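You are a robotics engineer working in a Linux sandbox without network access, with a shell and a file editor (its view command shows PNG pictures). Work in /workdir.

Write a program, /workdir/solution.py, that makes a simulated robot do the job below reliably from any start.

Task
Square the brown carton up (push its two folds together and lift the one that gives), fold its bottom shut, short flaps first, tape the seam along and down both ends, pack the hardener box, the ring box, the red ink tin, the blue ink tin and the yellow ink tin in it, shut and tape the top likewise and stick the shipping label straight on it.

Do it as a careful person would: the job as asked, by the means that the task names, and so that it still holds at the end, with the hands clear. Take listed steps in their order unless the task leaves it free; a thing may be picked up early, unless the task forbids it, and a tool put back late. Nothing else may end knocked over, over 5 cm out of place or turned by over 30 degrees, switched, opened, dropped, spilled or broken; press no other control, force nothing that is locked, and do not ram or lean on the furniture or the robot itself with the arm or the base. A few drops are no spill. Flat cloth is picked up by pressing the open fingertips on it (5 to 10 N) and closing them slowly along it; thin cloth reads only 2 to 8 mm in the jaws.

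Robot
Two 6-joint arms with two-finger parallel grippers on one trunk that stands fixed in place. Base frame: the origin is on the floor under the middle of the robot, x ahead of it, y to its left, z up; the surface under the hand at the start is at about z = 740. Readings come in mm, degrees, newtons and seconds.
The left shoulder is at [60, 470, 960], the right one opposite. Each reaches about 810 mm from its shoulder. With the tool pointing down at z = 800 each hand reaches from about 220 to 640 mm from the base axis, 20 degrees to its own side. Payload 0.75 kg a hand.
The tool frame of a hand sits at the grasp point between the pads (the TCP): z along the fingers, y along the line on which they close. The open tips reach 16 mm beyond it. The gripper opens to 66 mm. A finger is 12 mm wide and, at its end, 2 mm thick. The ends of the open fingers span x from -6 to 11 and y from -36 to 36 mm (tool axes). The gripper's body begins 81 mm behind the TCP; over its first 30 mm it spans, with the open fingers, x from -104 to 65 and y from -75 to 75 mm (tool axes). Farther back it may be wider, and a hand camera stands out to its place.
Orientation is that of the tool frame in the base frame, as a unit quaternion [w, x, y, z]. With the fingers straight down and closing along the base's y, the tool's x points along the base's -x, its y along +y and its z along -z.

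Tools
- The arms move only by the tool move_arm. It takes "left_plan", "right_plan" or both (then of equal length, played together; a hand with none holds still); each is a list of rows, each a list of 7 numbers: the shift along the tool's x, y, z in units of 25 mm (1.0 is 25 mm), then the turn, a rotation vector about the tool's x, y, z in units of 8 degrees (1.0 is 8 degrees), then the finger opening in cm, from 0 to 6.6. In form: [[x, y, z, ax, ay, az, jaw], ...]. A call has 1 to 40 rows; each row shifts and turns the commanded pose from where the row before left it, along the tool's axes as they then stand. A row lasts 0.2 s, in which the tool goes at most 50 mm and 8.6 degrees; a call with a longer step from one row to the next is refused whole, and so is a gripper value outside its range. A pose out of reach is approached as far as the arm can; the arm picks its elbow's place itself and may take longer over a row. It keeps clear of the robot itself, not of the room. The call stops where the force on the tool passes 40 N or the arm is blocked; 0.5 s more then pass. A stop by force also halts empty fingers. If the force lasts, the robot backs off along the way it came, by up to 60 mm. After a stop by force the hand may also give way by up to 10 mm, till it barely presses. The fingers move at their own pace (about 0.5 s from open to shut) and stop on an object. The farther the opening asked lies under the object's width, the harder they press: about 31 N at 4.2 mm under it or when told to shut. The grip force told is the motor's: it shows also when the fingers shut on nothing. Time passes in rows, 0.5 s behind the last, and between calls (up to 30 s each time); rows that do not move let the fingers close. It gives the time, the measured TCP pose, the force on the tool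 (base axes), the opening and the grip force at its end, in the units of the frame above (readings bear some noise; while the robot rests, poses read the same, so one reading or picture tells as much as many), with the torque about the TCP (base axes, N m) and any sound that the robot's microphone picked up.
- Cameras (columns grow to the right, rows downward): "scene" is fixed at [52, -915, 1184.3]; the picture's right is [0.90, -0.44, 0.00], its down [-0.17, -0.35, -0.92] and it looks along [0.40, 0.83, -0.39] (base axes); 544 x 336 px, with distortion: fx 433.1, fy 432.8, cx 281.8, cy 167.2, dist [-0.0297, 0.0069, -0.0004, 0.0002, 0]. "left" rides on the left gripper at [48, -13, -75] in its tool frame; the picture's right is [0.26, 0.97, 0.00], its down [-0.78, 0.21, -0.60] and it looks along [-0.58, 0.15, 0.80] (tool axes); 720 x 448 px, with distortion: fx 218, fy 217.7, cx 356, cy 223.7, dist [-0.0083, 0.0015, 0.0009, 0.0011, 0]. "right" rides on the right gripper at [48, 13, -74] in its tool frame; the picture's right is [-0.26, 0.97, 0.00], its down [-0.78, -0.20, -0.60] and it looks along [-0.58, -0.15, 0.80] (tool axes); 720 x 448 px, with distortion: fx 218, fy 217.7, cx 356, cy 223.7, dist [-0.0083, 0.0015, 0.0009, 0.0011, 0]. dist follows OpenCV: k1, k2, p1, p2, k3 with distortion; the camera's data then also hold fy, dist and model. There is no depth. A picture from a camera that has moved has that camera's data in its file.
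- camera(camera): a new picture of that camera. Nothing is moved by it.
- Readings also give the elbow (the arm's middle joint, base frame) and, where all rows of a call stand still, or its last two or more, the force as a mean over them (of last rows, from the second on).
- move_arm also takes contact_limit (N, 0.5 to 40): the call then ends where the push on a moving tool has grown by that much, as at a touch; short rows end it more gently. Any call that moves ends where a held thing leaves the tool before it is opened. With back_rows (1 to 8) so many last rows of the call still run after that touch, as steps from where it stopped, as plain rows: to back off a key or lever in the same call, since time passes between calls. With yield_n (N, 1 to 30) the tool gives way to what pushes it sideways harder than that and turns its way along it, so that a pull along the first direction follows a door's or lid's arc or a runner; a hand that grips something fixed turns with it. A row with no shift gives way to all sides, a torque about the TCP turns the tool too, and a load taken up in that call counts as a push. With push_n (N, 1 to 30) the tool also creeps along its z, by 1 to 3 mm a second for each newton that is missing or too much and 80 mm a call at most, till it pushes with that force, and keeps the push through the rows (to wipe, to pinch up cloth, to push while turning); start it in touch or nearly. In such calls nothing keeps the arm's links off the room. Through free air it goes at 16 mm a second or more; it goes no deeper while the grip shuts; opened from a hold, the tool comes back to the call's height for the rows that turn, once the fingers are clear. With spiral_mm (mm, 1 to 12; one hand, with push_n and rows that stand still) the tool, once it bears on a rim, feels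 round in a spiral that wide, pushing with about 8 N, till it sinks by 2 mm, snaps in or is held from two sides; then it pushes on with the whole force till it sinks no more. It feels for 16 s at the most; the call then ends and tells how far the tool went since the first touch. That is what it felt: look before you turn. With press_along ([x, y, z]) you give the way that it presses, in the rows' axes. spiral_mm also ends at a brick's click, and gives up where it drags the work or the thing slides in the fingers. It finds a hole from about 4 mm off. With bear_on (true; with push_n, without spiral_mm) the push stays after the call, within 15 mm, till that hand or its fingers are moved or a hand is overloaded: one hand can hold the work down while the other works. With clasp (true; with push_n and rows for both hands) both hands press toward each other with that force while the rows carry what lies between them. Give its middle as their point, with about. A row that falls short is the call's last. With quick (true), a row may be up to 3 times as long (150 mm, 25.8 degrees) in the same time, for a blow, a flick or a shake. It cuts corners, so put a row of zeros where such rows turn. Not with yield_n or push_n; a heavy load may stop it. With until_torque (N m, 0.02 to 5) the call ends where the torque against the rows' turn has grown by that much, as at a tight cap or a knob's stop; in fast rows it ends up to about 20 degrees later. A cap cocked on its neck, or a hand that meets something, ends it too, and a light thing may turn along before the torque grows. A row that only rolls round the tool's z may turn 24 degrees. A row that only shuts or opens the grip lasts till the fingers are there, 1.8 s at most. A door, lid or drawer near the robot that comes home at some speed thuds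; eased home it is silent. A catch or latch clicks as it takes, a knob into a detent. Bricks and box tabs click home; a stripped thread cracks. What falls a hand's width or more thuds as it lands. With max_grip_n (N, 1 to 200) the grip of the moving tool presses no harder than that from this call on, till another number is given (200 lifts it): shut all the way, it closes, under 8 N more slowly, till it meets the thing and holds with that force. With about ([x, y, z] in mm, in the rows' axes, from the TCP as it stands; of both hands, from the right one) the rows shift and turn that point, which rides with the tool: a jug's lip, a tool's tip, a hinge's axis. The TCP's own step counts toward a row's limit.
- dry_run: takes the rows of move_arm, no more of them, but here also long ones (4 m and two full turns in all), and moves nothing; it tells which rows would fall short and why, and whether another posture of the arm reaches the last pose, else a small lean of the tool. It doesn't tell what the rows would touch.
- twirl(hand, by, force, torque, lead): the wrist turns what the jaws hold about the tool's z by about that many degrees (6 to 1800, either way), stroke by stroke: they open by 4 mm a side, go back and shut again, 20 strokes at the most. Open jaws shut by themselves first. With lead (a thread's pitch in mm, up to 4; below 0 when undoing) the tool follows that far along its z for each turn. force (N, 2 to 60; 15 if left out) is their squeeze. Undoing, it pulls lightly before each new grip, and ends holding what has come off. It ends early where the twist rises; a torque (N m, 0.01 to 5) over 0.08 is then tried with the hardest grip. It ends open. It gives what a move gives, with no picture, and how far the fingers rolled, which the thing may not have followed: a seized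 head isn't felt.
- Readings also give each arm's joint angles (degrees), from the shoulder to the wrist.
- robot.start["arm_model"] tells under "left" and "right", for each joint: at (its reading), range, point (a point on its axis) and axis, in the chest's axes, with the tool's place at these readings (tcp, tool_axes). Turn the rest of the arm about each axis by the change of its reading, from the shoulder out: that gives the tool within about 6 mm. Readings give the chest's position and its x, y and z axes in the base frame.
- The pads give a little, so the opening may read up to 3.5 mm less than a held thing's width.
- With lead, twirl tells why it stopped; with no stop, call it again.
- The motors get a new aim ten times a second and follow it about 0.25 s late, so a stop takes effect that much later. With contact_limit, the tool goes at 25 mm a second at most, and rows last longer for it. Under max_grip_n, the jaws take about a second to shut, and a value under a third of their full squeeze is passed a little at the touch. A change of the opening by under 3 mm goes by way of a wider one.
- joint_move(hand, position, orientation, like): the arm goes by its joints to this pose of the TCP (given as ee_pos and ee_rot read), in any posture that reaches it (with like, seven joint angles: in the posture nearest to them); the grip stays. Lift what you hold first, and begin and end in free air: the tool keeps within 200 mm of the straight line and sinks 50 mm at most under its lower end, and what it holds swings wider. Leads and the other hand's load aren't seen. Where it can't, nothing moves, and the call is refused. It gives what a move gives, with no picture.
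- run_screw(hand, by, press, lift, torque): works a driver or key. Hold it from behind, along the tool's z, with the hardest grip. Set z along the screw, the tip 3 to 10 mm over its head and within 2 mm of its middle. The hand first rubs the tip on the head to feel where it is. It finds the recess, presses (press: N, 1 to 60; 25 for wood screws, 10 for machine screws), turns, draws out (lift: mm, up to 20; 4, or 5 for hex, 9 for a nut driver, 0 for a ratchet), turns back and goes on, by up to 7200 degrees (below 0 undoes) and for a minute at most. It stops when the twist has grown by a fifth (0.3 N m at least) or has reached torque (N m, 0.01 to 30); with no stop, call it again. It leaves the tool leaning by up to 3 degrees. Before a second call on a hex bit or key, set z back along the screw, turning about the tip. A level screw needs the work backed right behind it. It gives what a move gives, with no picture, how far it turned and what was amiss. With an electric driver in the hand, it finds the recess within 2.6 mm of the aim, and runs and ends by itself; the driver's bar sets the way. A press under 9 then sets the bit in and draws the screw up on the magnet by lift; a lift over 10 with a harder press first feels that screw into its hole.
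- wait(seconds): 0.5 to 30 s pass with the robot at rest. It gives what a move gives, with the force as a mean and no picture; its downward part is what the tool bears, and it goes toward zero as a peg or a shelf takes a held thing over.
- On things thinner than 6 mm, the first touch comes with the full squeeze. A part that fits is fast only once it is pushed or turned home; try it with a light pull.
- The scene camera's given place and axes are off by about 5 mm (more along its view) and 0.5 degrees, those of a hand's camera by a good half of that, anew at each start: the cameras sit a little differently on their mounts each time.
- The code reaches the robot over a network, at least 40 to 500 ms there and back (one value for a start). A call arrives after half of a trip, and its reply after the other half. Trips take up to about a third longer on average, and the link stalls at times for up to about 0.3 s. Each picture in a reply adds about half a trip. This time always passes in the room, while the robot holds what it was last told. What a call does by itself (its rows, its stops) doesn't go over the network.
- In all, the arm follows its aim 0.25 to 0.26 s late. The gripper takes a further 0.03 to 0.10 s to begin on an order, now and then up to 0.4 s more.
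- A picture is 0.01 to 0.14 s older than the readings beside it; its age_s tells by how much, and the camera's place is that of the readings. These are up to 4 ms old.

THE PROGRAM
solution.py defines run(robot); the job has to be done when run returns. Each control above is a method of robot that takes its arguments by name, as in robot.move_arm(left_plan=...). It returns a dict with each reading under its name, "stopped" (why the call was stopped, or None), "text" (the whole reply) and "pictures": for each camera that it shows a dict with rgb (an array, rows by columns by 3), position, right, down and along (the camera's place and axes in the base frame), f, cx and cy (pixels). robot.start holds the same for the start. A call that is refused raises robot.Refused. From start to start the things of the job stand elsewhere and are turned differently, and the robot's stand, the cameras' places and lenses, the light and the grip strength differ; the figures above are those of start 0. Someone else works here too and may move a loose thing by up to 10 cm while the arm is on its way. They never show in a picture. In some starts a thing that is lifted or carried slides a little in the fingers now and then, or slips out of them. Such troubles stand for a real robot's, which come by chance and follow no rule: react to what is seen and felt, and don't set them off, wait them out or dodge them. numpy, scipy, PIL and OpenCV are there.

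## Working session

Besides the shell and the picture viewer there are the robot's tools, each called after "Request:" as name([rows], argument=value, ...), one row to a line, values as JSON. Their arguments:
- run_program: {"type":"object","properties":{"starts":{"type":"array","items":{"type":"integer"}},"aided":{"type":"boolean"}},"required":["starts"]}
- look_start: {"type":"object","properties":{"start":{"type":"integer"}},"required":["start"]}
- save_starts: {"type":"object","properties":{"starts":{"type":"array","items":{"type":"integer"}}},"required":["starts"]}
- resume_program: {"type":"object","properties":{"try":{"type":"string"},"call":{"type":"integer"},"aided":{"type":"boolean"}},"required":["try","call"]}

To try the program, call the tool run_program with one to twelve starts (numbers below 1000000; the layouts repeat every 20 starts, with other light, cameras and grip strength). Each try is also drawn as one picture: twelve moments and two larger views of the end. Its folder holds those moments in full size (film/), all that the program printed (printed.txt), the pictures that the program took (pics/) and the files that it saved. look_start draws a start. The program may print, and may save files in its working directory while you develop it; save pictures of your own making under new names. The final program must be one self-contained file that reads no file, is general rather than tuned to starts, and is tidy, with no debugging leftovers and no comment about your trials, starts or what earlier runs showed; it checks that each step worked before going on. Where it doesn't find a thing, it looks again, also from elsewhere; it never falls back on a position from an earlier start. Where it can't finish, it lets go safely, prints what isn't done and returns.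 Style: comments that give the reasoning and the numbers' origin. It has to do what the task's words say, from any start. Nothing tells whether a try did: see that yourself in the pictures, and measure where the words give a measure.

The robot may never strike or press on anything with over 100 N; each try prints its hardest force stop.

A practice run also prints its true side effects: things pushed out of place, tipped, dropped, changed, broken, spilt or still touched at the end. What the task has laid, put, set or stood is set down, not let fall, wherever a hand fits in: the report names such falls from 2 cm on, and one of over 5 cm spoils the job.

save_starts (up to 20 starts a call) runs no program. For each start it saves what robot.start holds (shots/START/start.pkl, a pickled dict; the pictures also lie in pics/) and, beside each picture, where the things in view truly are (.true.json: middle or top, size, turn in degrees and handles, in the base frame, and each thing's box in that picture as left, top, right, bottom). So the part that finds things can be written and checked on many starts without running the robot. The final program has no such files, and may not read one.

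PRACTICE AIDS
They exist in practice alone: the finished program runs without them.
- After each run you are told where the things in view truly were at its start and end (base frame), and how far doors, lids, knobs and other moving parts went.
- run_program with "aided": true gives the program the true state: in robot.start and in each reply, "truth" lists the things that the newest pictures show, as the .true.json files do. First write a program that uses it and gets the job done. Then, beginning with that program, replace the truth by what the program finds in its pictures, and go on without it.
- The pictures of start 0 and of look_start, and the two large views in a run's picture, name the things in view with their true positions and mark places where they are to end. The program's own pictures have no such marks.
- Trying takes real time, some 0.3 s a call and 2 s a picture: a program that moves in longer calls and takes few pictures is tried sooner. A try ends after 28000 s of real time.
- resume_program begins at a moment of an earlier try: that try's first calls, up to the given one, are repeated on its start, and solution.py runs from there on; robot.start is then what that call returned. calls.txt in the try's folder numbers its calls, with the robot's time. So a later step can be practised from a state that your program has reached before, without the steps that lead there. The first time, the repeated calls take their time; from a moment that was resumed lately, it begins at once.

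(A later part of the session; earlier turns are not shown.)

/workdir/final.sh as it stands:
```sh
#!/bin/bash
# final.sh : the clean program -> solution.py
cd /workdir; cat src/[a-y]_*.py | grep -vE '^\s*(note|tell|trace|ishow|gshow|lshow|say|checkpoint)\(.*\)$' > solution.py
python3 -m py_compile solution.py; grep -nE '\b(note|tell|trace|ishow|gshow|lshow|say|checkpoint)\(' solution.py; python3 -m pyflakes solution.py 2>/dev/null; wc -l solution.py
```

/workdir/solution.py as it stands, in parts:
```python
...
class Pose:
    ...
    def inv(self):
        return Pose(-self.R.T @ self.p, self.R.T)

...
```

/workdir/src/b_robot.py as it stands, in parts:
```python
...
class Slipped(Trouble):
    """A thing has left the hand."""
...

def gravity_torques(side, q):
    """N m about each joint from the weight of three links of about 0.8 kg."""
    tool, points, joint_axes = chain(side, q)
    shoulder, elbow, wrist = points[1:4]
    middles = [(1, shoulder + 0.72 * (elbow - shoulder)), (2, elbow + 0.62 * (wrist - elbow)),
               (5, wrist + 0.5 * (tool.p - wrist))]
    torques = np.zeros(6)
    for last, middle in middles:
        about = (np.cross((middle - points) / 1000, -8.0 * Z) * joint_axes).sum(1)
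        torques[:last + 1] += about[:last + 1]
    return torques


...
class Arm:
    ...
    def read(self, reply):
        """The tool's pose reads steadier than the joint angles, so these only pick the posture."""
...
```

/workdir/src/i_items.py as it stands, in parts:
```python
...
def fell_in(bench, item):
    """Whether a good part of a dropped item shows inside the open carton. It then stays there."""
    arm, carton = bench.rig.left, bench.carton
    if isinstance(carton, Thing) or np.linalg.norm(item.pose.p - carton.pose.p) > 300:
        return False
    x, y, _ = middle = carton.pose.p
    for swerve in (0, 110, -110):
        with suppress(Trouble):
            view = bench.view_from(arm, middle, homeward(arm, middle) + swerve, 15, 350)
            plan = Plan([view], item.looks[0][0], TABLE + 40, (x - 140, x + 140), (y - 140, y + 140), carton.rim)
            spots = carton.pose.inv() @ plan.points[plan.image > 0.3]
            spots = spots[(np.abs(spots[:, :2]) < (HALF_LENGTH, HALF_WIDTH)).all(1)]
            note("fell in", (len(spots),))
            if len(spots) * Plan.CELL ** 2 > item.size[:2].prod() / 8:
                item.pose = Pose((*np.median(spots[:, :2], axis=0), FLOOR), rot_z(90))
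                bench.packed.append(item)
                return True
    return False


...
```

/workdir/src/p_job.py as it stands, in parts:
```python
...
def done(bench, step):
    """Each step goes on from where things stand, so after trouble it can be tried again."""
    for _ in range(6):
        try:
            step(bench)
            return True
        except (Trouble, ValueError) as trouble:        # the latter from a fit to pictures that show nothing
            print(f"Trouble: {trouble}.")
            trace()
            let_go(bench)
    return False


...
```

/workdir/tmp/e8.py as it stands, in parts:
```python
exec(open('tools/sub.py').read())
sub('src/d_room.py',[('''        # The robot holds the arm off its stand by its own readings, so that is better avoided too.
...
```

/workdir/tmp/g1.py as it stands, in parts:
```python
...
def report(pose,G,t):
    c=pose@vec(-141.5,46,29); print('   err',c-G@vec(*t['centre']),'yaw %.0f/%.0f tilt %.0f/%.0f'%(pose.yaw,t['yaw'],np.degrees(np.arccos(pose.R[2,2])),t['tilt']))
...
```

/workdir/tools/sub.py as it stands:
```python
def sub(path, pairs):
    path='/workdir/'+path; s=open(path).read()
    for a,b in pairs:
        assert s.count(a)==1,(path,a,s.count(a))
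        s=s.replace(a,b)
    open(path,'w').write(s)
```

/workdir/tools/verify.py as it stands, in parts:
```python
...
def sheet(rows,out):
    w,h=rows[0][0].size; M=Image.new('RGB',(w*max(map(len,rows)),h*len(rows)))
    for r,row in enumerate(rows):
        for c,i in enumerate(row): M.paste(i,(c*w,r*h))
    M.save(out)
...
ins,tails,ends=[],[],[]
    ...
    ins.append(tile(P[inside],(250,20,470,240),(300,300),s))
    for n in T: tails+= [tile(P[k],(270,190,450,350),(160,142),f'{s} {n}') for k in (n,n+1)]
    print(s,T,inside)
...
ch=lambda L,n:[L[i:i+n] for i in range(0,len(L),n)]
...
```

View /workdir/tmp/v_in.png

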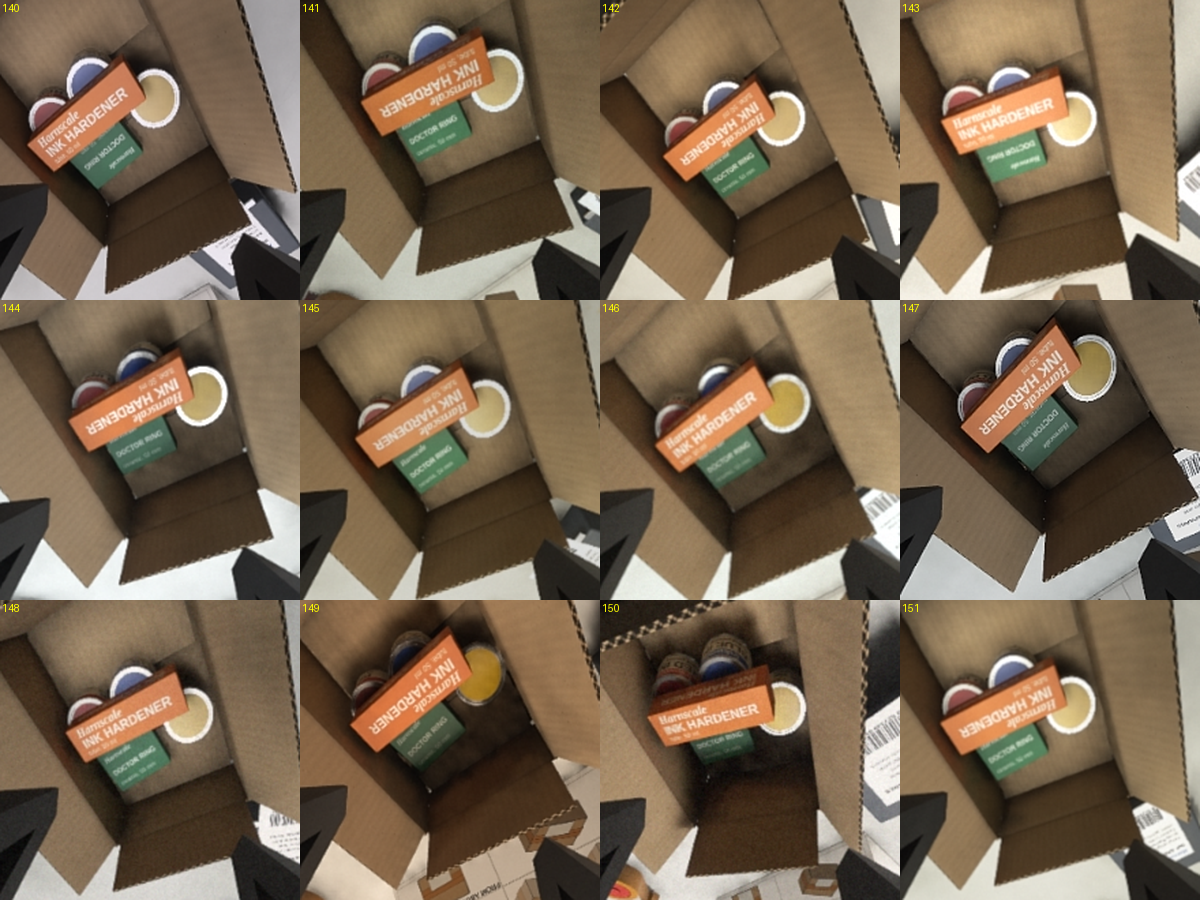

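View /workdir/tmp/v_tails.png

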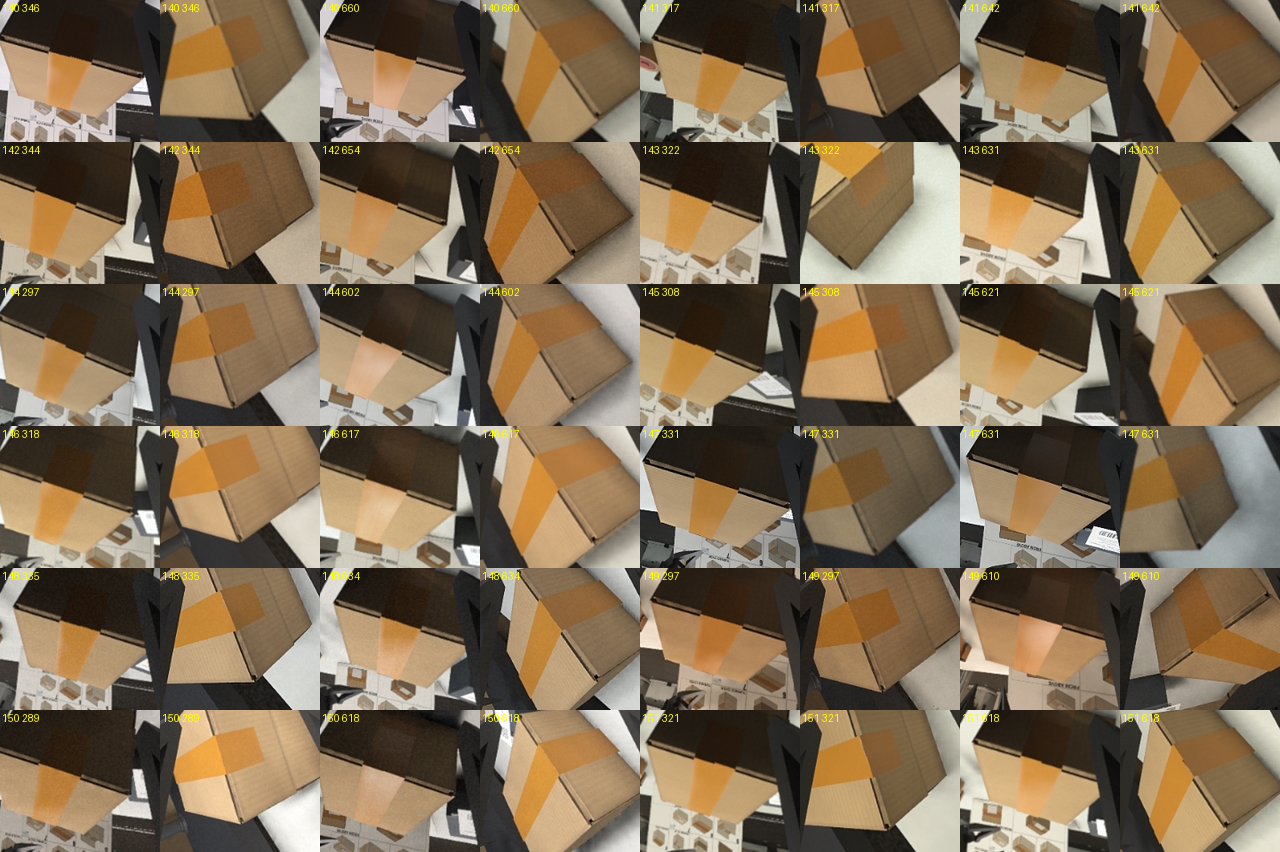

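View /workdir/tmp/v_end.png

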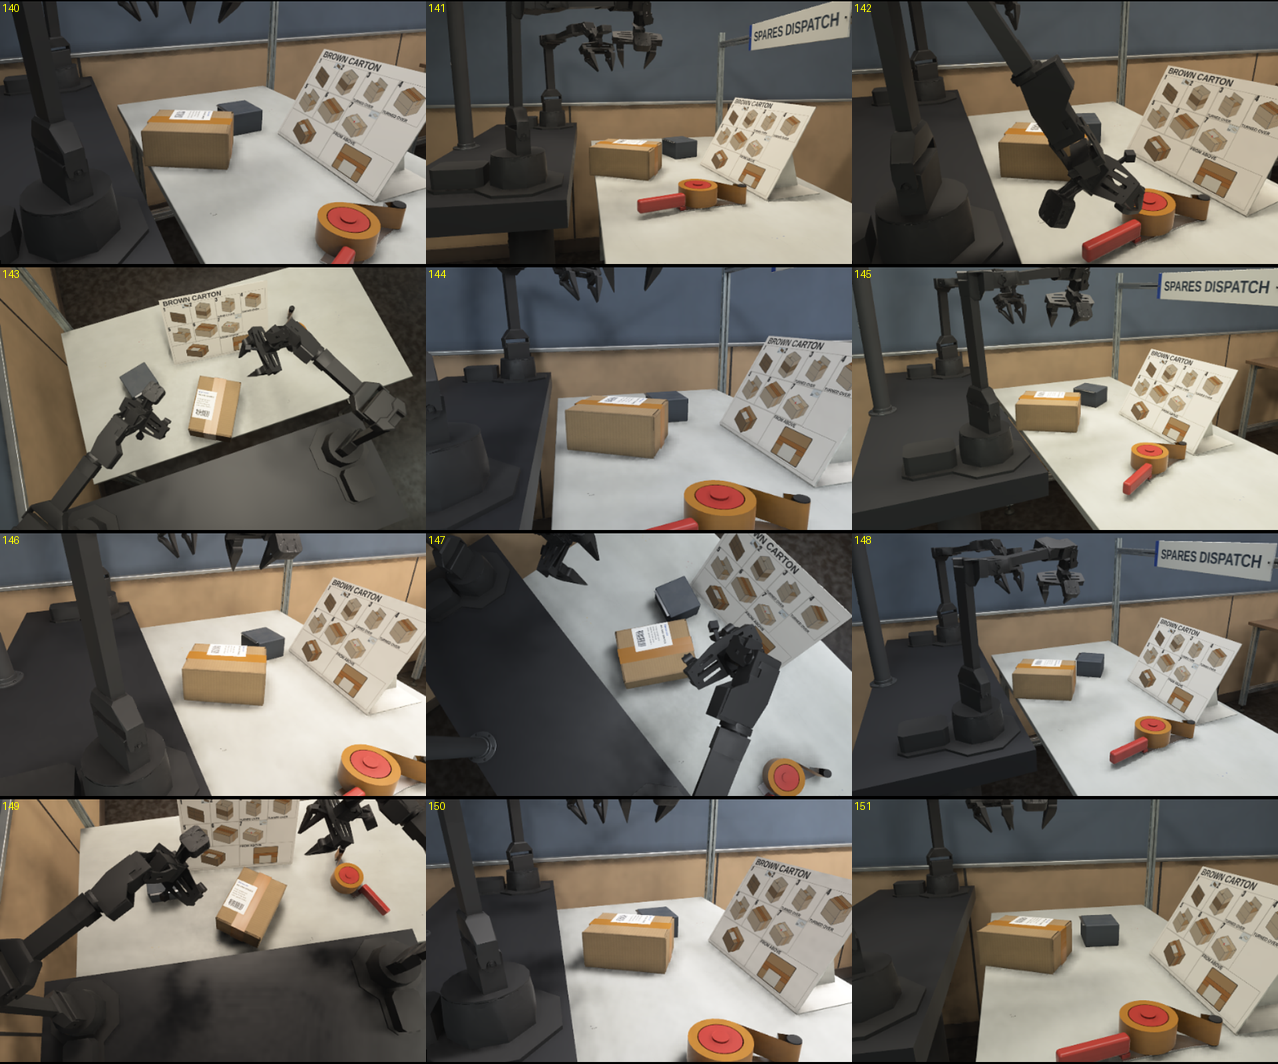

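```bash
cd /workdir && cat >> tools/verify.py <<'E'
import cv2
dark=[]
for t in tails[::2]:
    a=np.float32(t); a=cv2.GaussianBlur(a,(0,0),1.0); m=np.median(a[25:50,30:130].reshape(-1,3),0)
    dark.append(Image.fromarray(np.uint8(np.clip(128+170*np.log((a+1)/(m+1)),0,255))).resize((213,189)))
sheet(ch(dark,6),'/workdir/tmp/v_dark.png')
E
sed -i 's/(270,190,450,350)/(270,170,450,330)/' tools/verify.py; python3 tools/verify.py 102 >/dev/null
```

```text
(no output)
```

View /workdir/tmp/v_dark.png

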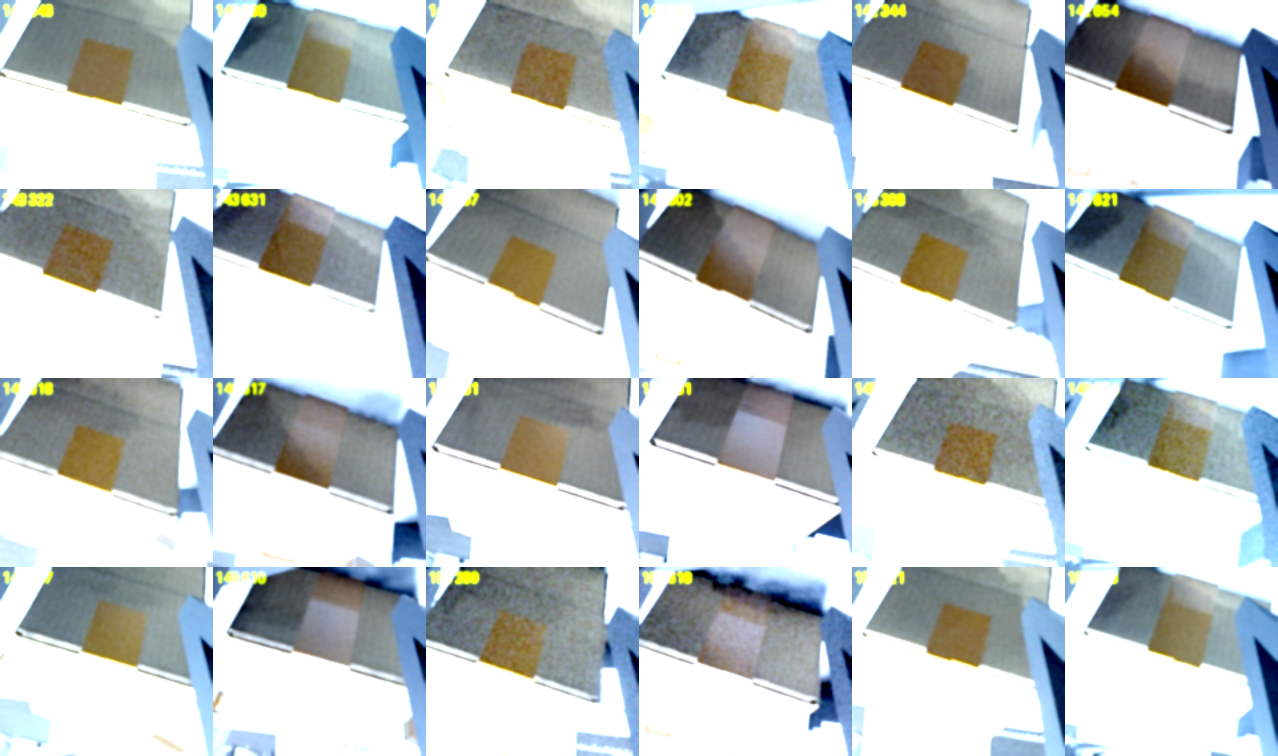

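```bash
cd /workdir && cat runs/102_*/calls.txt | awk '{$1="";$2="";$3="";print}' | sort | uniq -c | sort -rn | head; grep -n "def lost" -A 14 src/i_items.py; grep -n "if holds(arm, item):" -B1 -A12 src/i_items.py | head -30
```

```text
   5410    move_arm
   2172    camera
     98    joint_move
171:def lost(bench):
172-    """After a carry: whether the item has slipped out. If so, it is looked for."""
173-    arm, item = bench.rig.left, bench.in_hand
174-    if holds(arm, item):
175-        return False
176-    item.pose, arm.held, bench.in_hand = on_table(*arm.pose.p[:2], 0), None, None
177-    bench.rig.grip(arm, OPEN)
178-    bench.rig.move(left=arm.pose.moved(30 * Z))
179-    if not fell_in(bench, item):
180-        bench.find(item)
181-    return True
182-
183-
184-def resting(bench, x, y):
185-    """How the held item is best set down at a place. For a tin that lay on its side, the hand
95-            rig.grip(arm, 0, max_grip_n=20)
96:        if holds(arm, item):
97-            # The jaws centre the item between them; the other two ways it stays where it stood.
98-            grasp = grasp @ Pose(((item.pose @ grasp).inv() @ arm.pose).p * (1, 0, 1))
99-            rig.move(left=arm.goal.moved(65 * Z), step=15)
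100:            if holds(arm, item):
101-                arm.held, spin = item_balls(item, grasp), Pose(R=rot_z(grasp.yaw))
102-                item.pose, bench.in_hand, bench.item_grasp = item.pose @ spin, item, spin.inv() @ grasp
103-                return
104-        rig.grip(arm, OPEN)
105-        arm.bias = np.zeros(6)
106-        rig.move(left=q)
107-    raise Trouble(f"the {item.name} could not be picked up")
108-
109-
110-def sight_held(bench, view):
111-    """Take the grasp as the hand's camera shows it: the item may have slid or swung between the pads."""
112-    arm, item, grasp = bench.rig.left, bench.in_hand, bench.item_grasp
--
173-    arm, item = bench.rig.left, bench.in_hand
174:    if holds(arm, item):
175-        return False
176-    item.pose, arm.held, bench.in_hand = on_table(*arm.pose.p[:2], 0), None, None
177-    bench.rig.grip(arm, OPEN)
178-    bench.rig.move(left=arm.pose.moved(30 * Z))
179-    if not fell_in(bench, item):
180-        bench.find(item)
181-    return True
182-
183-
```

```bash
cd /workdir && python3 - <<'E'
exec(open('tools/sub.py').read())
sub('src/i_items.py',[('''item, spin.inv() @ grasp
                return
''','''item, spin.inv() @ grasp
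                return
            report(Slipped(item))
'''),('''        return False
    item.pose, arm.held, bench.in_hand = on_table''','''        return False
    report(Slipped(item))
    item.pose, arm.held, bench.in_hand = on_table'''),
('''                bench.packed.append(item)
                return True
''','''                bench.packed.append(item)
                report(f"the {item.name} fell into the carton")
                return True
''')])
sub('src/b_robot.py',[('''def gravity_torques(''','''def report(trouble):
    print(f"Trouble: {trouble}.")


def gravity_torques(''')])
sub('src/p_job.py',[('print(f"Trouble: {trouble}.")','report(trouble)')])
E
grep -n "def report" src/*.py; ./final.sh; diff keep/clean_102.py solution.py; cp solution.py keep/clean_103.py
```

```text
src/b_robot.py:31:def report(trouble):
3139 solution.py
220a221,224
> def report(trouble):
>     print(f"Trouble: {trouble}.")
> 
> 
1657a1662
>             report(Slipped(item))
1718a1724
>                 report(f"the {item.name} fell into the carton")
1727a1734
>     report(Slipped(item))
3121c3128
<             print(f"Trouble: {trouble}.")
---
>             report(trouble)
```

Request:
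run_program(starts=[152,153,154,155,156,157,158,159,160,161,162,163])

```text
start 152: the program ran to its end; ended at 964 s after 550 calls; force stops 0; side effects: ink tin was let fall 2 cm into its place; picture: runs/103_start152/film.png
truly, at the start (base frame, mm): hardener box middle [488.0, 245.0, 756.0], turned 80.0 degrees; brown carton inside top [435.0, -120.0, 823.0], turned -90.0 degrees; ring box middle [475.0, 65.0, 752.0], turned -86.0 degrees; ink tin middle [372.0, 55.0, 760.0], turned -2.0 degrees; ink tin middle [378.0, 140.0, 760.0], turned -2.0 degrees; ink tin middle [370.0, 224.0, 760.0], turned -2.0 degrees; shipping label middle [620.0, 110.0, 815.0], turned -90.0 degrees; brown carton left bottom flap middle [393.0, -90.0, 748.0], turned to 0.0 degrees (shut 90.0, open 0.0); brown carton front bottom flap middle [389.0, -120.0, 742.0], turned to 0.0 degrees (shut 90.0, open 0.0); brown carton left wall middle [480.0, -90.0, 748.0], turned to 2.0 degrees (shut 90.0, open 0.0); brown carton back bottom flap middle [389.0, -280.0, 751.0], turned to 0.0 degrees (shut 90.0, open 0.0); brown carton right bottom flap middle [393.0, -310.0, 745.0], turned to -0.0 degrees (shut 90.0, open 0.0); brown carton back wall middle [480.0, -280.0, 751.0], turned to 178.0 degrees (shut 90.0, open 0.0); brown carton left top flap middle [567.0, -90.0, 748.0], turned to 0.0 degrees (shut 90.0, open 0.0); brown carton right wall middle [480.0, -310.0, 745.0], turned to 2.0 degrees (shut 90.0, open 0.0); brown carton front top flap middle [571.0, -120.0, 742.0], turned to 0.0 degrees (shut 90.0, open 0.0)
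truly, at the end (base frame, mm): brown carton middle [377.0, -66.0, 792.0], turned 161.0 degrees; hardener box middle [488.0, 245.0, 756.0], turned 80.0 degrees; ring box middle [426.0, -29.0, 761.0], turned -109.0 degrees; ink tin middle [390.0, 333.0, 760.0], turned 124.0 degrees; ink tin middle [490.0, 385.0, 760.0], turned 48.0 degrees; ink tin middle [368.0, 223.0, 760.0], turned -3.0 degrees; shipping label middle [620.0, 110.0, 815.0], turned -90.0 degrees; brown carton front top flap middle [372.0, -82.0, 880.0], turned to -23.9 degrees (shut 90.0, open 0.0); brown carton back top flap middle [438.0, 105.0, 879.0], turned to -26.5 degrees (shut 90.0, open 0.0); brown carton left top flap middle [511.0, -25.0, 880.0], turned to 0.0 degrees (shut 90.0, open 0.0); brown carton right top flap middle [299.0, 47.0, 880.0], turned to -0.0 degrees (shut 90.0, open 0.0); brown carton back wall middle [432.0, 88.0, 792.0], turned to 89.4 degrees (shut 90.0, open 0.0); brown carton left wall middle [511.0, -25.0, 792.0], turned to 90.6 degrees (shut 90.0, open 0.0); brown carton front bottom flap middle [390.0, -28.0, 742.0], turned to 90.4 degrees (shut 90.0, open 0.0); brown carton left bottom flap middle [472.0, -11.0, 747.0], turned to 91.3 degrees (shut 90.0, open 0.0); brown carton right wall middle [299.0, 47.0, 792.0], turned to 90.6 degrees (shut 90.0, open 0.0)
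truly, parts that move: brown carton left bottom flap turns from 90 (shut) to 0 (open) degrees: 0 at the start, 0 to 165.1 on the way, 91.3 at the end; brown carton front bottom flap turns from 90 (shut) to 0 (open) degrees: 0 at the start, -1.5 to 90.7 on the way, 90.4 at the end; brown carton left wall turns from 90 (shut) to 0 (open) degrees: 2 at the start, 2 to 113.9 on the way, 90.6 at the end; brown carton back bottom flap turns from 90 (shut) to 0 (open) degrees: 0 at the start, -1.5 to 90.8 on the way, 90.4 at the end; brown carton right bottom flap turns from 90 (shut) to 0 (open) degrees: -0 at the start, -0 to 163.4 on the way, 94.4 at the end; brown carton back wall turns from 90 (shut) to 0 (open) degrees: 178 at the start, 45 to 178 on the way, 89.4 at the end; brown carton left top flap turns from 90 (shut) to 0 (open) degrees: 0 at the start, 0 to 0 on the way, 0 at the end; brown carton right wall turns from 90 (shut) to 0 (open) degrees: 2 at the start, 2 to 135 on the way, 90.6 at the end
Trouble: an arm was stopped on its way (stopped in row 20 (right hand): the held thing left the tool; the commanded pose is now the measured one).
Trouble: an arm was stopped on its way (stopped in row 9 (left hand): the held thing left the tool; the commanded pose is now the measured one).
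Trouble: the red ink tin slipped out of the hand.
Trouble: the red ink tin was not found.
Trouble: the red ink tin was not found.
Trouble: the red ink tin was not found.
Trouble: the red ink tin was not found.
Trouble: the red ink tin was not found.
Not done: packing the five items, folding the top's short flaps, folding its long flaps, taping the top, laying the label on, pressing it on straight, putting the tape gun back.

start 153: the program ran to its end; ended at 373 s after 218 calls; force stops 0; side effects: none; picture: runs/103_start153/film.png
truly, at the start (base frame, mm): brown carton middle [385.0, -213.0, 742.0], turned -72.0 degrees; hardener box middle [375.0, 151.0, 756.0], turned -86.0 degrees; brown carton inside top [343.0, -227.0, 823.0], turned -72.0 degrees; ring box middle [403.0, 7.0, 752.0], turned 100.0 degrees; ink tin middle [302.0, 32.0, 760.0], turned 6.0 degrees; ink tin middle [480.0, 153.0, 760.0], turned -160.0 degrees; ink tin middle [288.0, 199.0, 760.0], turned 2.0 degrees; shipping label middle [525.0, 30.0, 815.0], turned -108.0 degrees; brown carton left wall middle [376.0, -184.0, 748.0], turned to 2.0 degrees (shut 90.0, open 0.0); brown carton left bottom flap middle [293.0, -212.0, 748.0], turned to 0.0 degrees (shut 90.0, open 0.0); brown carton left top flap middle [459.0, -157.0, 748.0], turned to 0.0 degrees (shut 90.0, open 0.0); brown carton front bottom flap middle [299.0, -241.0, 742.0], turned to 0.0 degrees (shut 90.0, open 0.0); brown carton front top flap middle [472.0, -184.0, 742.0], turned to 0.0 degrees (shut 90.0, open 0.0); label feeder middle [550.0, 22.0, 777.0], turned -108.0 degrees; brown carton back wall middle [435.0, -365.0, 751.0], turned to 178.0 degrees (shut 90.0, open 0.0); brown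 carton back bottom flap middle [348.0, -393.0, 751.0], turned to 0.0 degrees (shut 90.0, open 0.0)
truly, at the end (base frame, mm): brown carton middle [385.0, -213.0, 742.0], turned -72.0 degrees; hardener box middle [375.0, 151.0, 756.0], turned -86.0 degrees; brown carton inside top [343.0, -227.0, 823.0], turned -72.0 degrees; ring box middle [403.0, 7.0, 752.0], turned 100.0 degrees; ink tin middle [302.0, 32.0, 760.0], turned 6.0 degrees; ink tin middle [480.0, 153.0, 760.0], turned -160.0 degrees; ink tin middle [288.0, 199.0, 760.0], turned 2.0 degrees; shipping label middle [525.0, 30.0, 815.0], turned -108.0 degrees; red tape gun middle [411.0, -560.0, 769.0], turned 1.0 degrees; brown carton right bottom flap middle [361.0, -421.0, 745.0], turned to -0.0 degrees (shut 90.0, open 0.0); brown carton back bottom flap middle [348.0, -393.0, 751.0], turned to 0.0 degrees (shut 90.0, open 0.0); brown carton back wall middle [435.0, -365.0, 751.0], turned to 178.0 degrees (shut 90.0, open 0.0); brown carton right top flap middle [528.0, -366.0, 745.0], turned to -0.0 degrees (shut 90.0, open 0.0); brown carton back top flap middle [522.0, -336.0, 751.0], turned to 0.0 degrees (shut 90.0, open 0.0); brown carton front bottom flap middle [299.0, -241.0, 742.0], turned to 0.0 degrees (shut 90.0, open 0.0)
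truly, parts that move: brown carton left wall turns from 90 (shut) to 0 (open) degrees: 2 at the start, 2 to 2 on the way, 2 at the end; brown carton left bottom flap turns from 90 (shut) to 0 (open) degrees: 0 at the start, 0 to 0 on the way, 0 at the end; brown carton left top flap turns from 90 (shut) to 0 (open) degrees: 0 at the start, 0 to 0 on the way, 0 at the end; brown carton front bottom flap turns from 90 (shut) to 0 (open) degrees: 0 at the start, 0 to 0 on the way, 0 at the end; brown carton front top flap turns from 90 (shut) to 0 (open) degrees: 0 at the start, 0 to 0 on the way, 0 at the end; brown carton back wall turns from 90 (shut) to 0 (open) degrees: 178 at the start, 178 to 178 on the way, 178 at the end; brown carton back bottom flap turns from 90 (shut) to 0 (open) degrees: 0 at the start, 0 to 0 on the way, 0 at the end; brown carton back top flap turns from 90 (shut) to 0 (open) degrees: 0 at the start, 0 to 0 on the way, 0 at the end
Trouble: the label feeder was not found.
Trouble: the label feeder was not found.
Trouble: the label feeder was not found.
Trouble: the label feeder was not found.
Trouble: the label feeder was not found.
Trouble: the label feeder was not found.
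Not done: finding the things, making room, squaring the carton up, turning its bottom up, folding the bottom's short flaps, folding its long flaps, taping the bottom, turning the carton upright, opening it wide, packing the five items, folding the top's short flaps, folding its long flaps, taping the top, laying the label on, pressing it on straight, putting the tape gun back.

start 154: the program ran to its end; ended at 995 s after 596 calls; force stops 0; side effects: none; picture: runs/103_start154/film.png
truly, at the start (base frame, mm): brown carton middle [430.0, -120.0, 742.0], turned -90.0 degrees; hardener box middle [532.0, 246.0, 756.0], turned 84.0 degrees; brown carton inside top [385.0, -120.0, 823.0], turned -90.0 degrees; ring box middle [452.0, 120.0, 752.0], turned -109.0 degrees; ink tin middle [364.0, 134.0, 760.0], turned 41.0 degrees; ink tin middle [356.0, 317.0, 760.0], turned -73.0 degrees; ink tin middle [320.0, 224.0, 760.0], turned -2.0 degrees; shipping label middle [570.0, 110.0, 815.0], turned -90.0 degrees; brown carton left bottom flap middle [343.0, -90.0, 748.0], turned to 0.0 degrees (shut 90.0, open 0.0); brown carton front bottom flap middle [339.0, -120.0, 742.0], turned to 0.0 degrees (shut 90.0, open 0.0); brown carton left wall middle [430.0, -90.0, 748.0], turned to 2.0 degrees (shut 90.0, open 0.0); label feeder middle [596.0, 110.0, 777.0], turned -90.0 degrees; brown carton back bottom flap middle [339.0, -280.0, 751.0], turned to 0.0 degrees (shut 90.0, open 0.0); brown carton back wall middle [430.0, -280.0, 751.0], turned to 178.0 degrees (shut 90.0, open 0.0); brown carton left top flap middle [517.0, -90.0, 748.0], turned to 0.0 degrees (shut 90.0, open 0.0); brown carton right bottom flap middle [343.0, -310.0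, 745.0], turned to -0.0 degrees (shut 90.0, open 0.0)
truly, at the end (base frame, mm): brown carton middle [327.0, -166.0, 792.0], turned 152.0 degrees; shipping label middle [381.0, -58.0, 845.0], turned -118.0 degrees; brown carton front top flap middle [346.0, -131.0, 843.0], turned to 90.4 degrees (shut 90.0, open 0.0); brown carton left top flap middle [428.0, -128.0, 837.0], turned to 92.6 degrees (shut 90.0, open 0.0); brown carton right top flap middle [303.0, -60.0, 834.0], turned to 96.8 degrees (shut 90.0, open 0.0); brown carton back top flap middle [385.0, -58.0, 843.0], turned to 90.5 degrees (shut 90.0, open 0.0); brown carton left wall middle [464.0, -147.0, 792.0], turned to 89.6 degrees (shut 90.0, open 0.0); brown carton right wall middle [267.0, -41.0, 792.0], turned to 89.6 degrees (shut 90.0, open 0.0); brown carton back wall middle [404.0, -22.0, 792.0], turned to 90.4 degrees (shut 90.0, open 0.0); brown carton front bottom flap middle [346.0, -131.0, 742.0], turned to 90.0 degrees (shut 90.0, open 0.0)
truly, parts that move: brown carton left bottom flap turns from 90 (shut) to 0 (open) degrees: 0 at the start, 0 to 167.6 on the way, 89.8 at the end; brown carton front bottom flap turns from 90 (shut) to 0 (open) degrees: 0 at the start, -1.3 to 90.7 on the way, 90 at the end; brown carton left wall turns from 90 (shut) to 0 (open) degrees: 2 at the start, 2 to 135 on the way, 89.6 at the end; brown carton back bottom flap turns from 90 (shut) to 0 (open) degrees: 0 at the start, 0 to 90.8 on the way, 90 at the end; brown carton back wall turns from 90 (shut) to 0 (open) degrees: 178 at the start, 45 to 178 on the way, 90.4 at the end; brown carton left top flap turns from 90 (shut) to 0 (open) degrees: 0 at the start, 0 to 146.1 on the way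, 92.6 at the end; brown carton right bottom flap turns from 90 (shut) to 0 (open) degrees: -0 at the start, -0 to 164.9 on the way, 89.8 at the end; brown carton back top flap turns from 90 (shut) to 0 (open) degrees: 0 at the start, -55 to 90.7 on the way, 90.5 at the end
The carton is packed, taped at bottom and top, and labelled.

start 155: the program ran to its end; ended at 1062 s after 630 calls; force stops 0; side effects: none; picture: runs/103_start155/film.png
truly, at the start (base frame, mm): brown carton middle [416.0, -191.0, 742.0], turned -125.0 degrees; hardener box middle [533.0, 260.0, 756.0], turned 163.0 degrees; brown carton inside top [379.0, -166.0, 823.0], turned -125.0 degrees; ring box middle [372.0, 65.0, 752.0], turned -57.0 degrees; ink tin middle [281.0, 41.0, 760.0], turned 86.0 degrees; ink tin middle [303.0, 280.0, 760.0], turned 174.0 degrees; ink tin middle [326.0, 170.0, 760.0], turned -109.0 degrees; shipping label middle [514.0, 59.0, 815.0], turned -101.0 degrees; brown carton left bottom flap middle [361.0, -117.0, 748.0], turned to 0.0 degrees (shut 90.0, open 0.0); brown carton front bottom flap middle [341.0, -139.0, 742.0], turned to 0.0 degrees (shut 90.0, open 0.0); brown carton left wall middle [433.0, -167.0, 748.0], turned to 2.0 degrees (shut 90.0, open 0.0); label feeder middle [539.0, 54.0, 777.0], turned -101.0 degrees; brown carton back bottom flap middle [250.0, -271.0, 751.0], turned to 0.0 degrees (shut 90.0, open 0.0); brown carton back wall middle [325.0, -323.0, 751.0], turned to 178.0 degrees (shut 90.0, open 0.0); brown carton left top flap middle [505.0, -216.0, 748.0], turned to 0.0 degrees (shut 90.0, open 0.0); brown carton front top flap middle [491.0, -243.0, 742.0], turned to 0.0 degrees (shut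 90.0, open 0.0)
truly, at the end (base frame, mm): brown carton middle [330.0, -162.0, 792.0], turned 153.0 degrees; shipping label middle [387.0, -49.0, 845.0], turned -117.0 degrees; brown carton front top flap middle [349.0, -126.0, 843.0], turned to 90.4 degrees (shut 90.0, open 0.0); brown carton left top flap middle [431.0, -122.0, 838.0], turned to 91.5 degrees (shut 90.0, open 0.0); brown carton right top flap middle [304.0, -58.0, 835.0], turned to 95.6 degrees (shut 90.0, open 0.0); brown carton back top flap middle [387.0, -53.0, 843.0], turned to 90.4 degrees (shut 90.0, open 0.0); brown carton left wall middle [467.0, -140.0, 792.0], turned to 90.4 degrees (shut 90.0, open 0.0); brown carton right wall middle [268.0, -39.0, 792.0], turned to 90.4 degrees (shut 90.0, open 0.0); brown carton back wall middle [405.0, -17.0, 792.0], turned to 89.6 degrees (shut 90.0, open 0.0); label feeder middle [539.0, 54.0, 777.0], turned -101.0 degrees
truly, parts that move: brown carton left bottom flap turns from 90 (shut) to 0 (open) degrees: 0 at the start, 0 to 164.9 on the way, 89.8 at the end; brown carton front bottom flap turns from 90 (shut) to 0 (open) degrees: 0 at the start, -0.2 to 90.7 on the way, 90 at the end; brown carton left wall turns from 90 (shut) to 0 (open) degrees: 2 at the start, 2 to 135 on the way, 90.4 at the end; brown carton back bottom flap turns from 90 (shut) to 0 (open) degrees: 0 at the start, 0 to 90.6 on the way, 90.1 at the end; brown carton back wall turns from 90 (shut) to 0 (open) degrees: 178 at the start, 45 to 178 on the way, 89.6 at the end; brown carton left top flap turns from 90 (shut) to 0 (open) degrees: 0 at the start, 0 to 146.2 on the way, 91.5 at the end; brown carton front top flap turns from 90 (shut) to 0 (open)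 degrees: 0 at the start, -56 to 90.6 on the way, 90.4 at the end; brown carton back top flap turns from 90 (shut) to 0 (open) degrees: 0 at the start, -52.7 to 90.6 on the way, 90.4 at the end
The carton is packed, taped at bottom and top, and labelled.

start 156: the program ran to its end; ended at 1078 s after 643 calls; force stops 0; side effects: none; picture: runs/103_start156/film.png
truly, at the start (base frame, mm): brown carton middle [330.0, -170.0, 742.0], turned -90.0 degrees; hardener box middle [370.0, 192.0, 756.0], turned 105.0 degrees; brown carton inside top [285.0, -170.0, 823.0], turned -90.0 degrees; ring box middle [361.0, -20.0, 752.0], turned 10.0 degrees; ink tin middle [222.0, 5.0, 760.0], turned -2.0 degrees; ink tin middle [228.0, 90.0, 760.0], turned -2.0 degrees; ink tin middle [259.0, 260.0, 760.0], turned -158.0 degrees; shipping label middle [470.0, 60.0, 815.0], turned -90.0 degrees; label feeder middle [496.0, 60.0, 777.0], turned -90.0 degrees; brown carton left wall middle [330.0, -140.0, 748.0], turned to 2.0 degrees (shut 90.0, open 0.0); brown carton left top flap middle [417.0, -140.0, 748.0], turned to 0.0 degrees (shut 90.0, open 0.0); brown carton front top flap middle [421.0, -170.0, 742.0], turned to 0.0 degrees (shut 90.0, open 0.0); brown carton back wall middle [330.0, -330.0, 751.0], turned to 178.0 degrees (shut 90.0, open 0.0); brown carton back top flap middle [421.0, -330.0, 751.0], turned to 0.0 degrees (shut 90.0, open 0.0); brown carton left bottom flap middle [243.0, -140.0, 748.0], turned to 0.0 degrees (shut 90.0, open 0.0); brown carton front bottom flap middle [239.0, -170.0, 742.0], turned to 0.0 degrees (shut 90.0, open 0.0)
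truly, at the end (base frame, mm): brown carton middle [332.0, -178.0, 792.0], turned 150.0 degrees; shipping label middle [390.0, -72.0, 845.0], turned -120.0 degrees; brown carton front top flap middle [353.0, -143.0, 843.0], turned to 90.4 degrees (shut 90.0, open 0.0); brown carton left top flap middle [434.0, -142.0, 838.0], turned to 91.3 degrees (shut 90.0, open 0.0); brown carton right top flap middle [311.0, -71.0, 836.0], turned to 94.7 degrees (shut 90.0, open 0.0); brown carton back top flap middle [393.0, -71.0, 843.0], turned to 90.4 degrees (shut 90.0, open 0.0); brown carton right wall middle [276.0, -51.0, 792.0], turned to 89.6 degrees (shut 90.0, open 0.0); brown carton left wall middle [470.0, -162.0, 792.0], turned to 89.6 degrees (shut 90.0, open 0.0); brown carton back wall middle [413.0, -36.0, 792.0], turned to 90.4 degrees (shut 90.0, open 0.0); label feeder middle [496.0, 60.0, 777.0], turned -90.0 degrees; brown carton front bottom flap middle [353.0, -143.0, 742.0], turned to 90.0 degrees (shut 90.0, open 0.0)
truly, parts that move: brown carton left wall turns from 90 (shut) to 0 (open) degrees: 2 at the start, 2 to 135 on the way, 89.6 at the end; brown carton left top flap turns from 90 (shut) to 0 (open) degrees: 0 at the start, 0 to 146.1 on the way, 91.3 at the end; brown carton front top flap turns from 90 (shut) to 0 (open) degrees: 0 at the start, -56.6 to 90.5 on the way, 90.4 at the end; brown carton back wall turns from 90 (shut) to 0 (open) degrees: 178 at the start, 45 to 178 on the way, 90.4 at the end; brown carton back top flap turns from 90 (shut) to 0 (open) degrees: 0 at the start, -53.1 to 90.6 on the way, 90.4 at the end; brown carton left bottom flap turns from 90 (shut) to 0 (open) degrees: 0 at the start, 0 to 164.7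 on the way, 89.8 at the end; brown carton front bottom flap turns from 90 (shut) to 0 (open) degrees: 0 at the start, -1.5 to 90.8 on the way, 90 at the end; brown carton right wall turns from 90 (shut) to 0 (open) degrees: 2 at the start, 2 to 135 on the way, 89.6 at the end
The carton is packed, taped at bottom and top, and labelled.

start 157: the program ran to its end; ended at 1145 s after 623 calls; force stops 0; side effects: none; picture: runs/103_start157/film.png
truly, at the start (base frame, mm): brown carton middle [424.0, -214.0, 742.0], turned -100.0 degrees; hardener box middle [329.0, 229.0, 756.0], turned -44.0 degrees; brown carton inside top [380.0, -205.0, 823.0], turned -100.0 degrees; ring box middle [438.0, -19.0, 752.0], turned 91.0 degrees; ink tin middle [344.0, -17.0, 760.0], turned -18.0 degrees; ink tin middle [465.0, 111.0, 760.0], turned -159.0 degrees; ink tin middle [382.0, 102.0, 760.0], turned -82.0 degrees; shipping label middle [549.0, 61.0, 815.0], turned -91.0 degrees; label feeder middle [575.0, 60.0, 777.0], turned -91.0 degrees; brown carton left bottom flap middle [344.0, -168.0, 748.0], turned to 0.0 degrees (shut 90.0, open 0.0); brown carton front bottom flap middle [334.0, -197.0, 742.0], turned to 0.0 degrees (shut 90.0, open 0.0); brown carton left wall middle [430.0, -184.0, 748.0], turned to 2.0 degrees (shut 90.0, open 0.0); brown carton back bottom flap middle [305.0, -354.0, 751.0], turned to 0.0 degrees (shut 90.0, open 0.0); brown carton back wall middle [395.0, -371.0, 751.0], turned to 178.0 degrees (shut 90.0, open 0.0); brown carton left top flap middle [516.0, -200.0, 748.0], turned to 0.0 degrees (shut 90.0, open 0.0); brown carton front top flap middle [514.0, -230.0, 742.0], turned to 0.0 degrees (shut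 90.0, open 0.0)
truly, at the end (base frame, mm): brown carton middle [328.0, -158.0, 792.0], turned 150.0 degrees; shipping label middle [389.0, -49.0, 845.0], turned -120.0 degrees; brown carton front top flap middle [349.0, -123.0, 843.0], turned to 90.4 degrees (shut 90.0, open 0.0); brown carton left top flap middle [432.0, -123.0, 838.0], turned to 91.9 degrees (shut 90.0, open 0.0); brown carton back top flap middle [392.0, -53.0, 843.0], turned to 90.4 degrees (shut 90.0, open 0.0); brown carton right top flap middle [308.0, -53.0, 834.0], turned to 97.6 degrees (shut 90.0, open 0.0); brown carton left wall middle [467.0, -144.0, 792.0], turned to 90.9 degrees (shut 90.0, open 0.0); brown carton right wall middle [273.0, -32.0, 792.0], turned to 90.9 degrees (shut 90.0, open 0.0); brown carton back wall middle [412.0, -18.0, 792.0], turned to 89.1 degrees (shut 90.0, open 0.0); label feeder middle [575.0, 60.0, 777.0], turned -91.0 degrees
truly, parts that move: brown carton left bottom flap turns from 90 (shut) to 0 (open) degrees: 0 at the start, 0 to 164.5 on the way, 89.8 at the end; brown carton front bottom flap turns from 90 (shut) to 0 (open) degrees: 0 at the start, -1.5 to 90.6 on the way, 90 at the end; brown carton left wall turns from 90 (shut) to 0 (open) degrees: 2 at the start, 2 to 135 on the way, 90.9 at the end; brown carton back bottom flap turns from 90 (shut) to 0 (open) degrees: 0 at the start, -1.5 to 90.7 on the way, 90 at the end; brown carton back wall turns from 90 (shut) to 0 (open) degrees: 178 at the start, 45 to 178 on the way, 89.1 at the end; brown carton left top flap turns from 90 (shut) to 0 (open) degrees: 0 at the start, 0 to 146.2 on the way, 91.9 at the end; brown carton front top flap turns from 90 (shut) to 0 (open)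 degrees: 0 at the start, -51.1 to 90.6 on the way, 90.4 at the end; brown carton back top flap turns from 90 (shut) to 0 (open) degrees: 0 at the start, -59.1 to 90.5 on the way, 90.4 at the end
The carton is packed, taped at bottom and top, and labelled.

start 158: the program ran to its end; ended at 1213 s after 623 calls; force stops 0; side effects: none; picture: runs/103_start158/film.png
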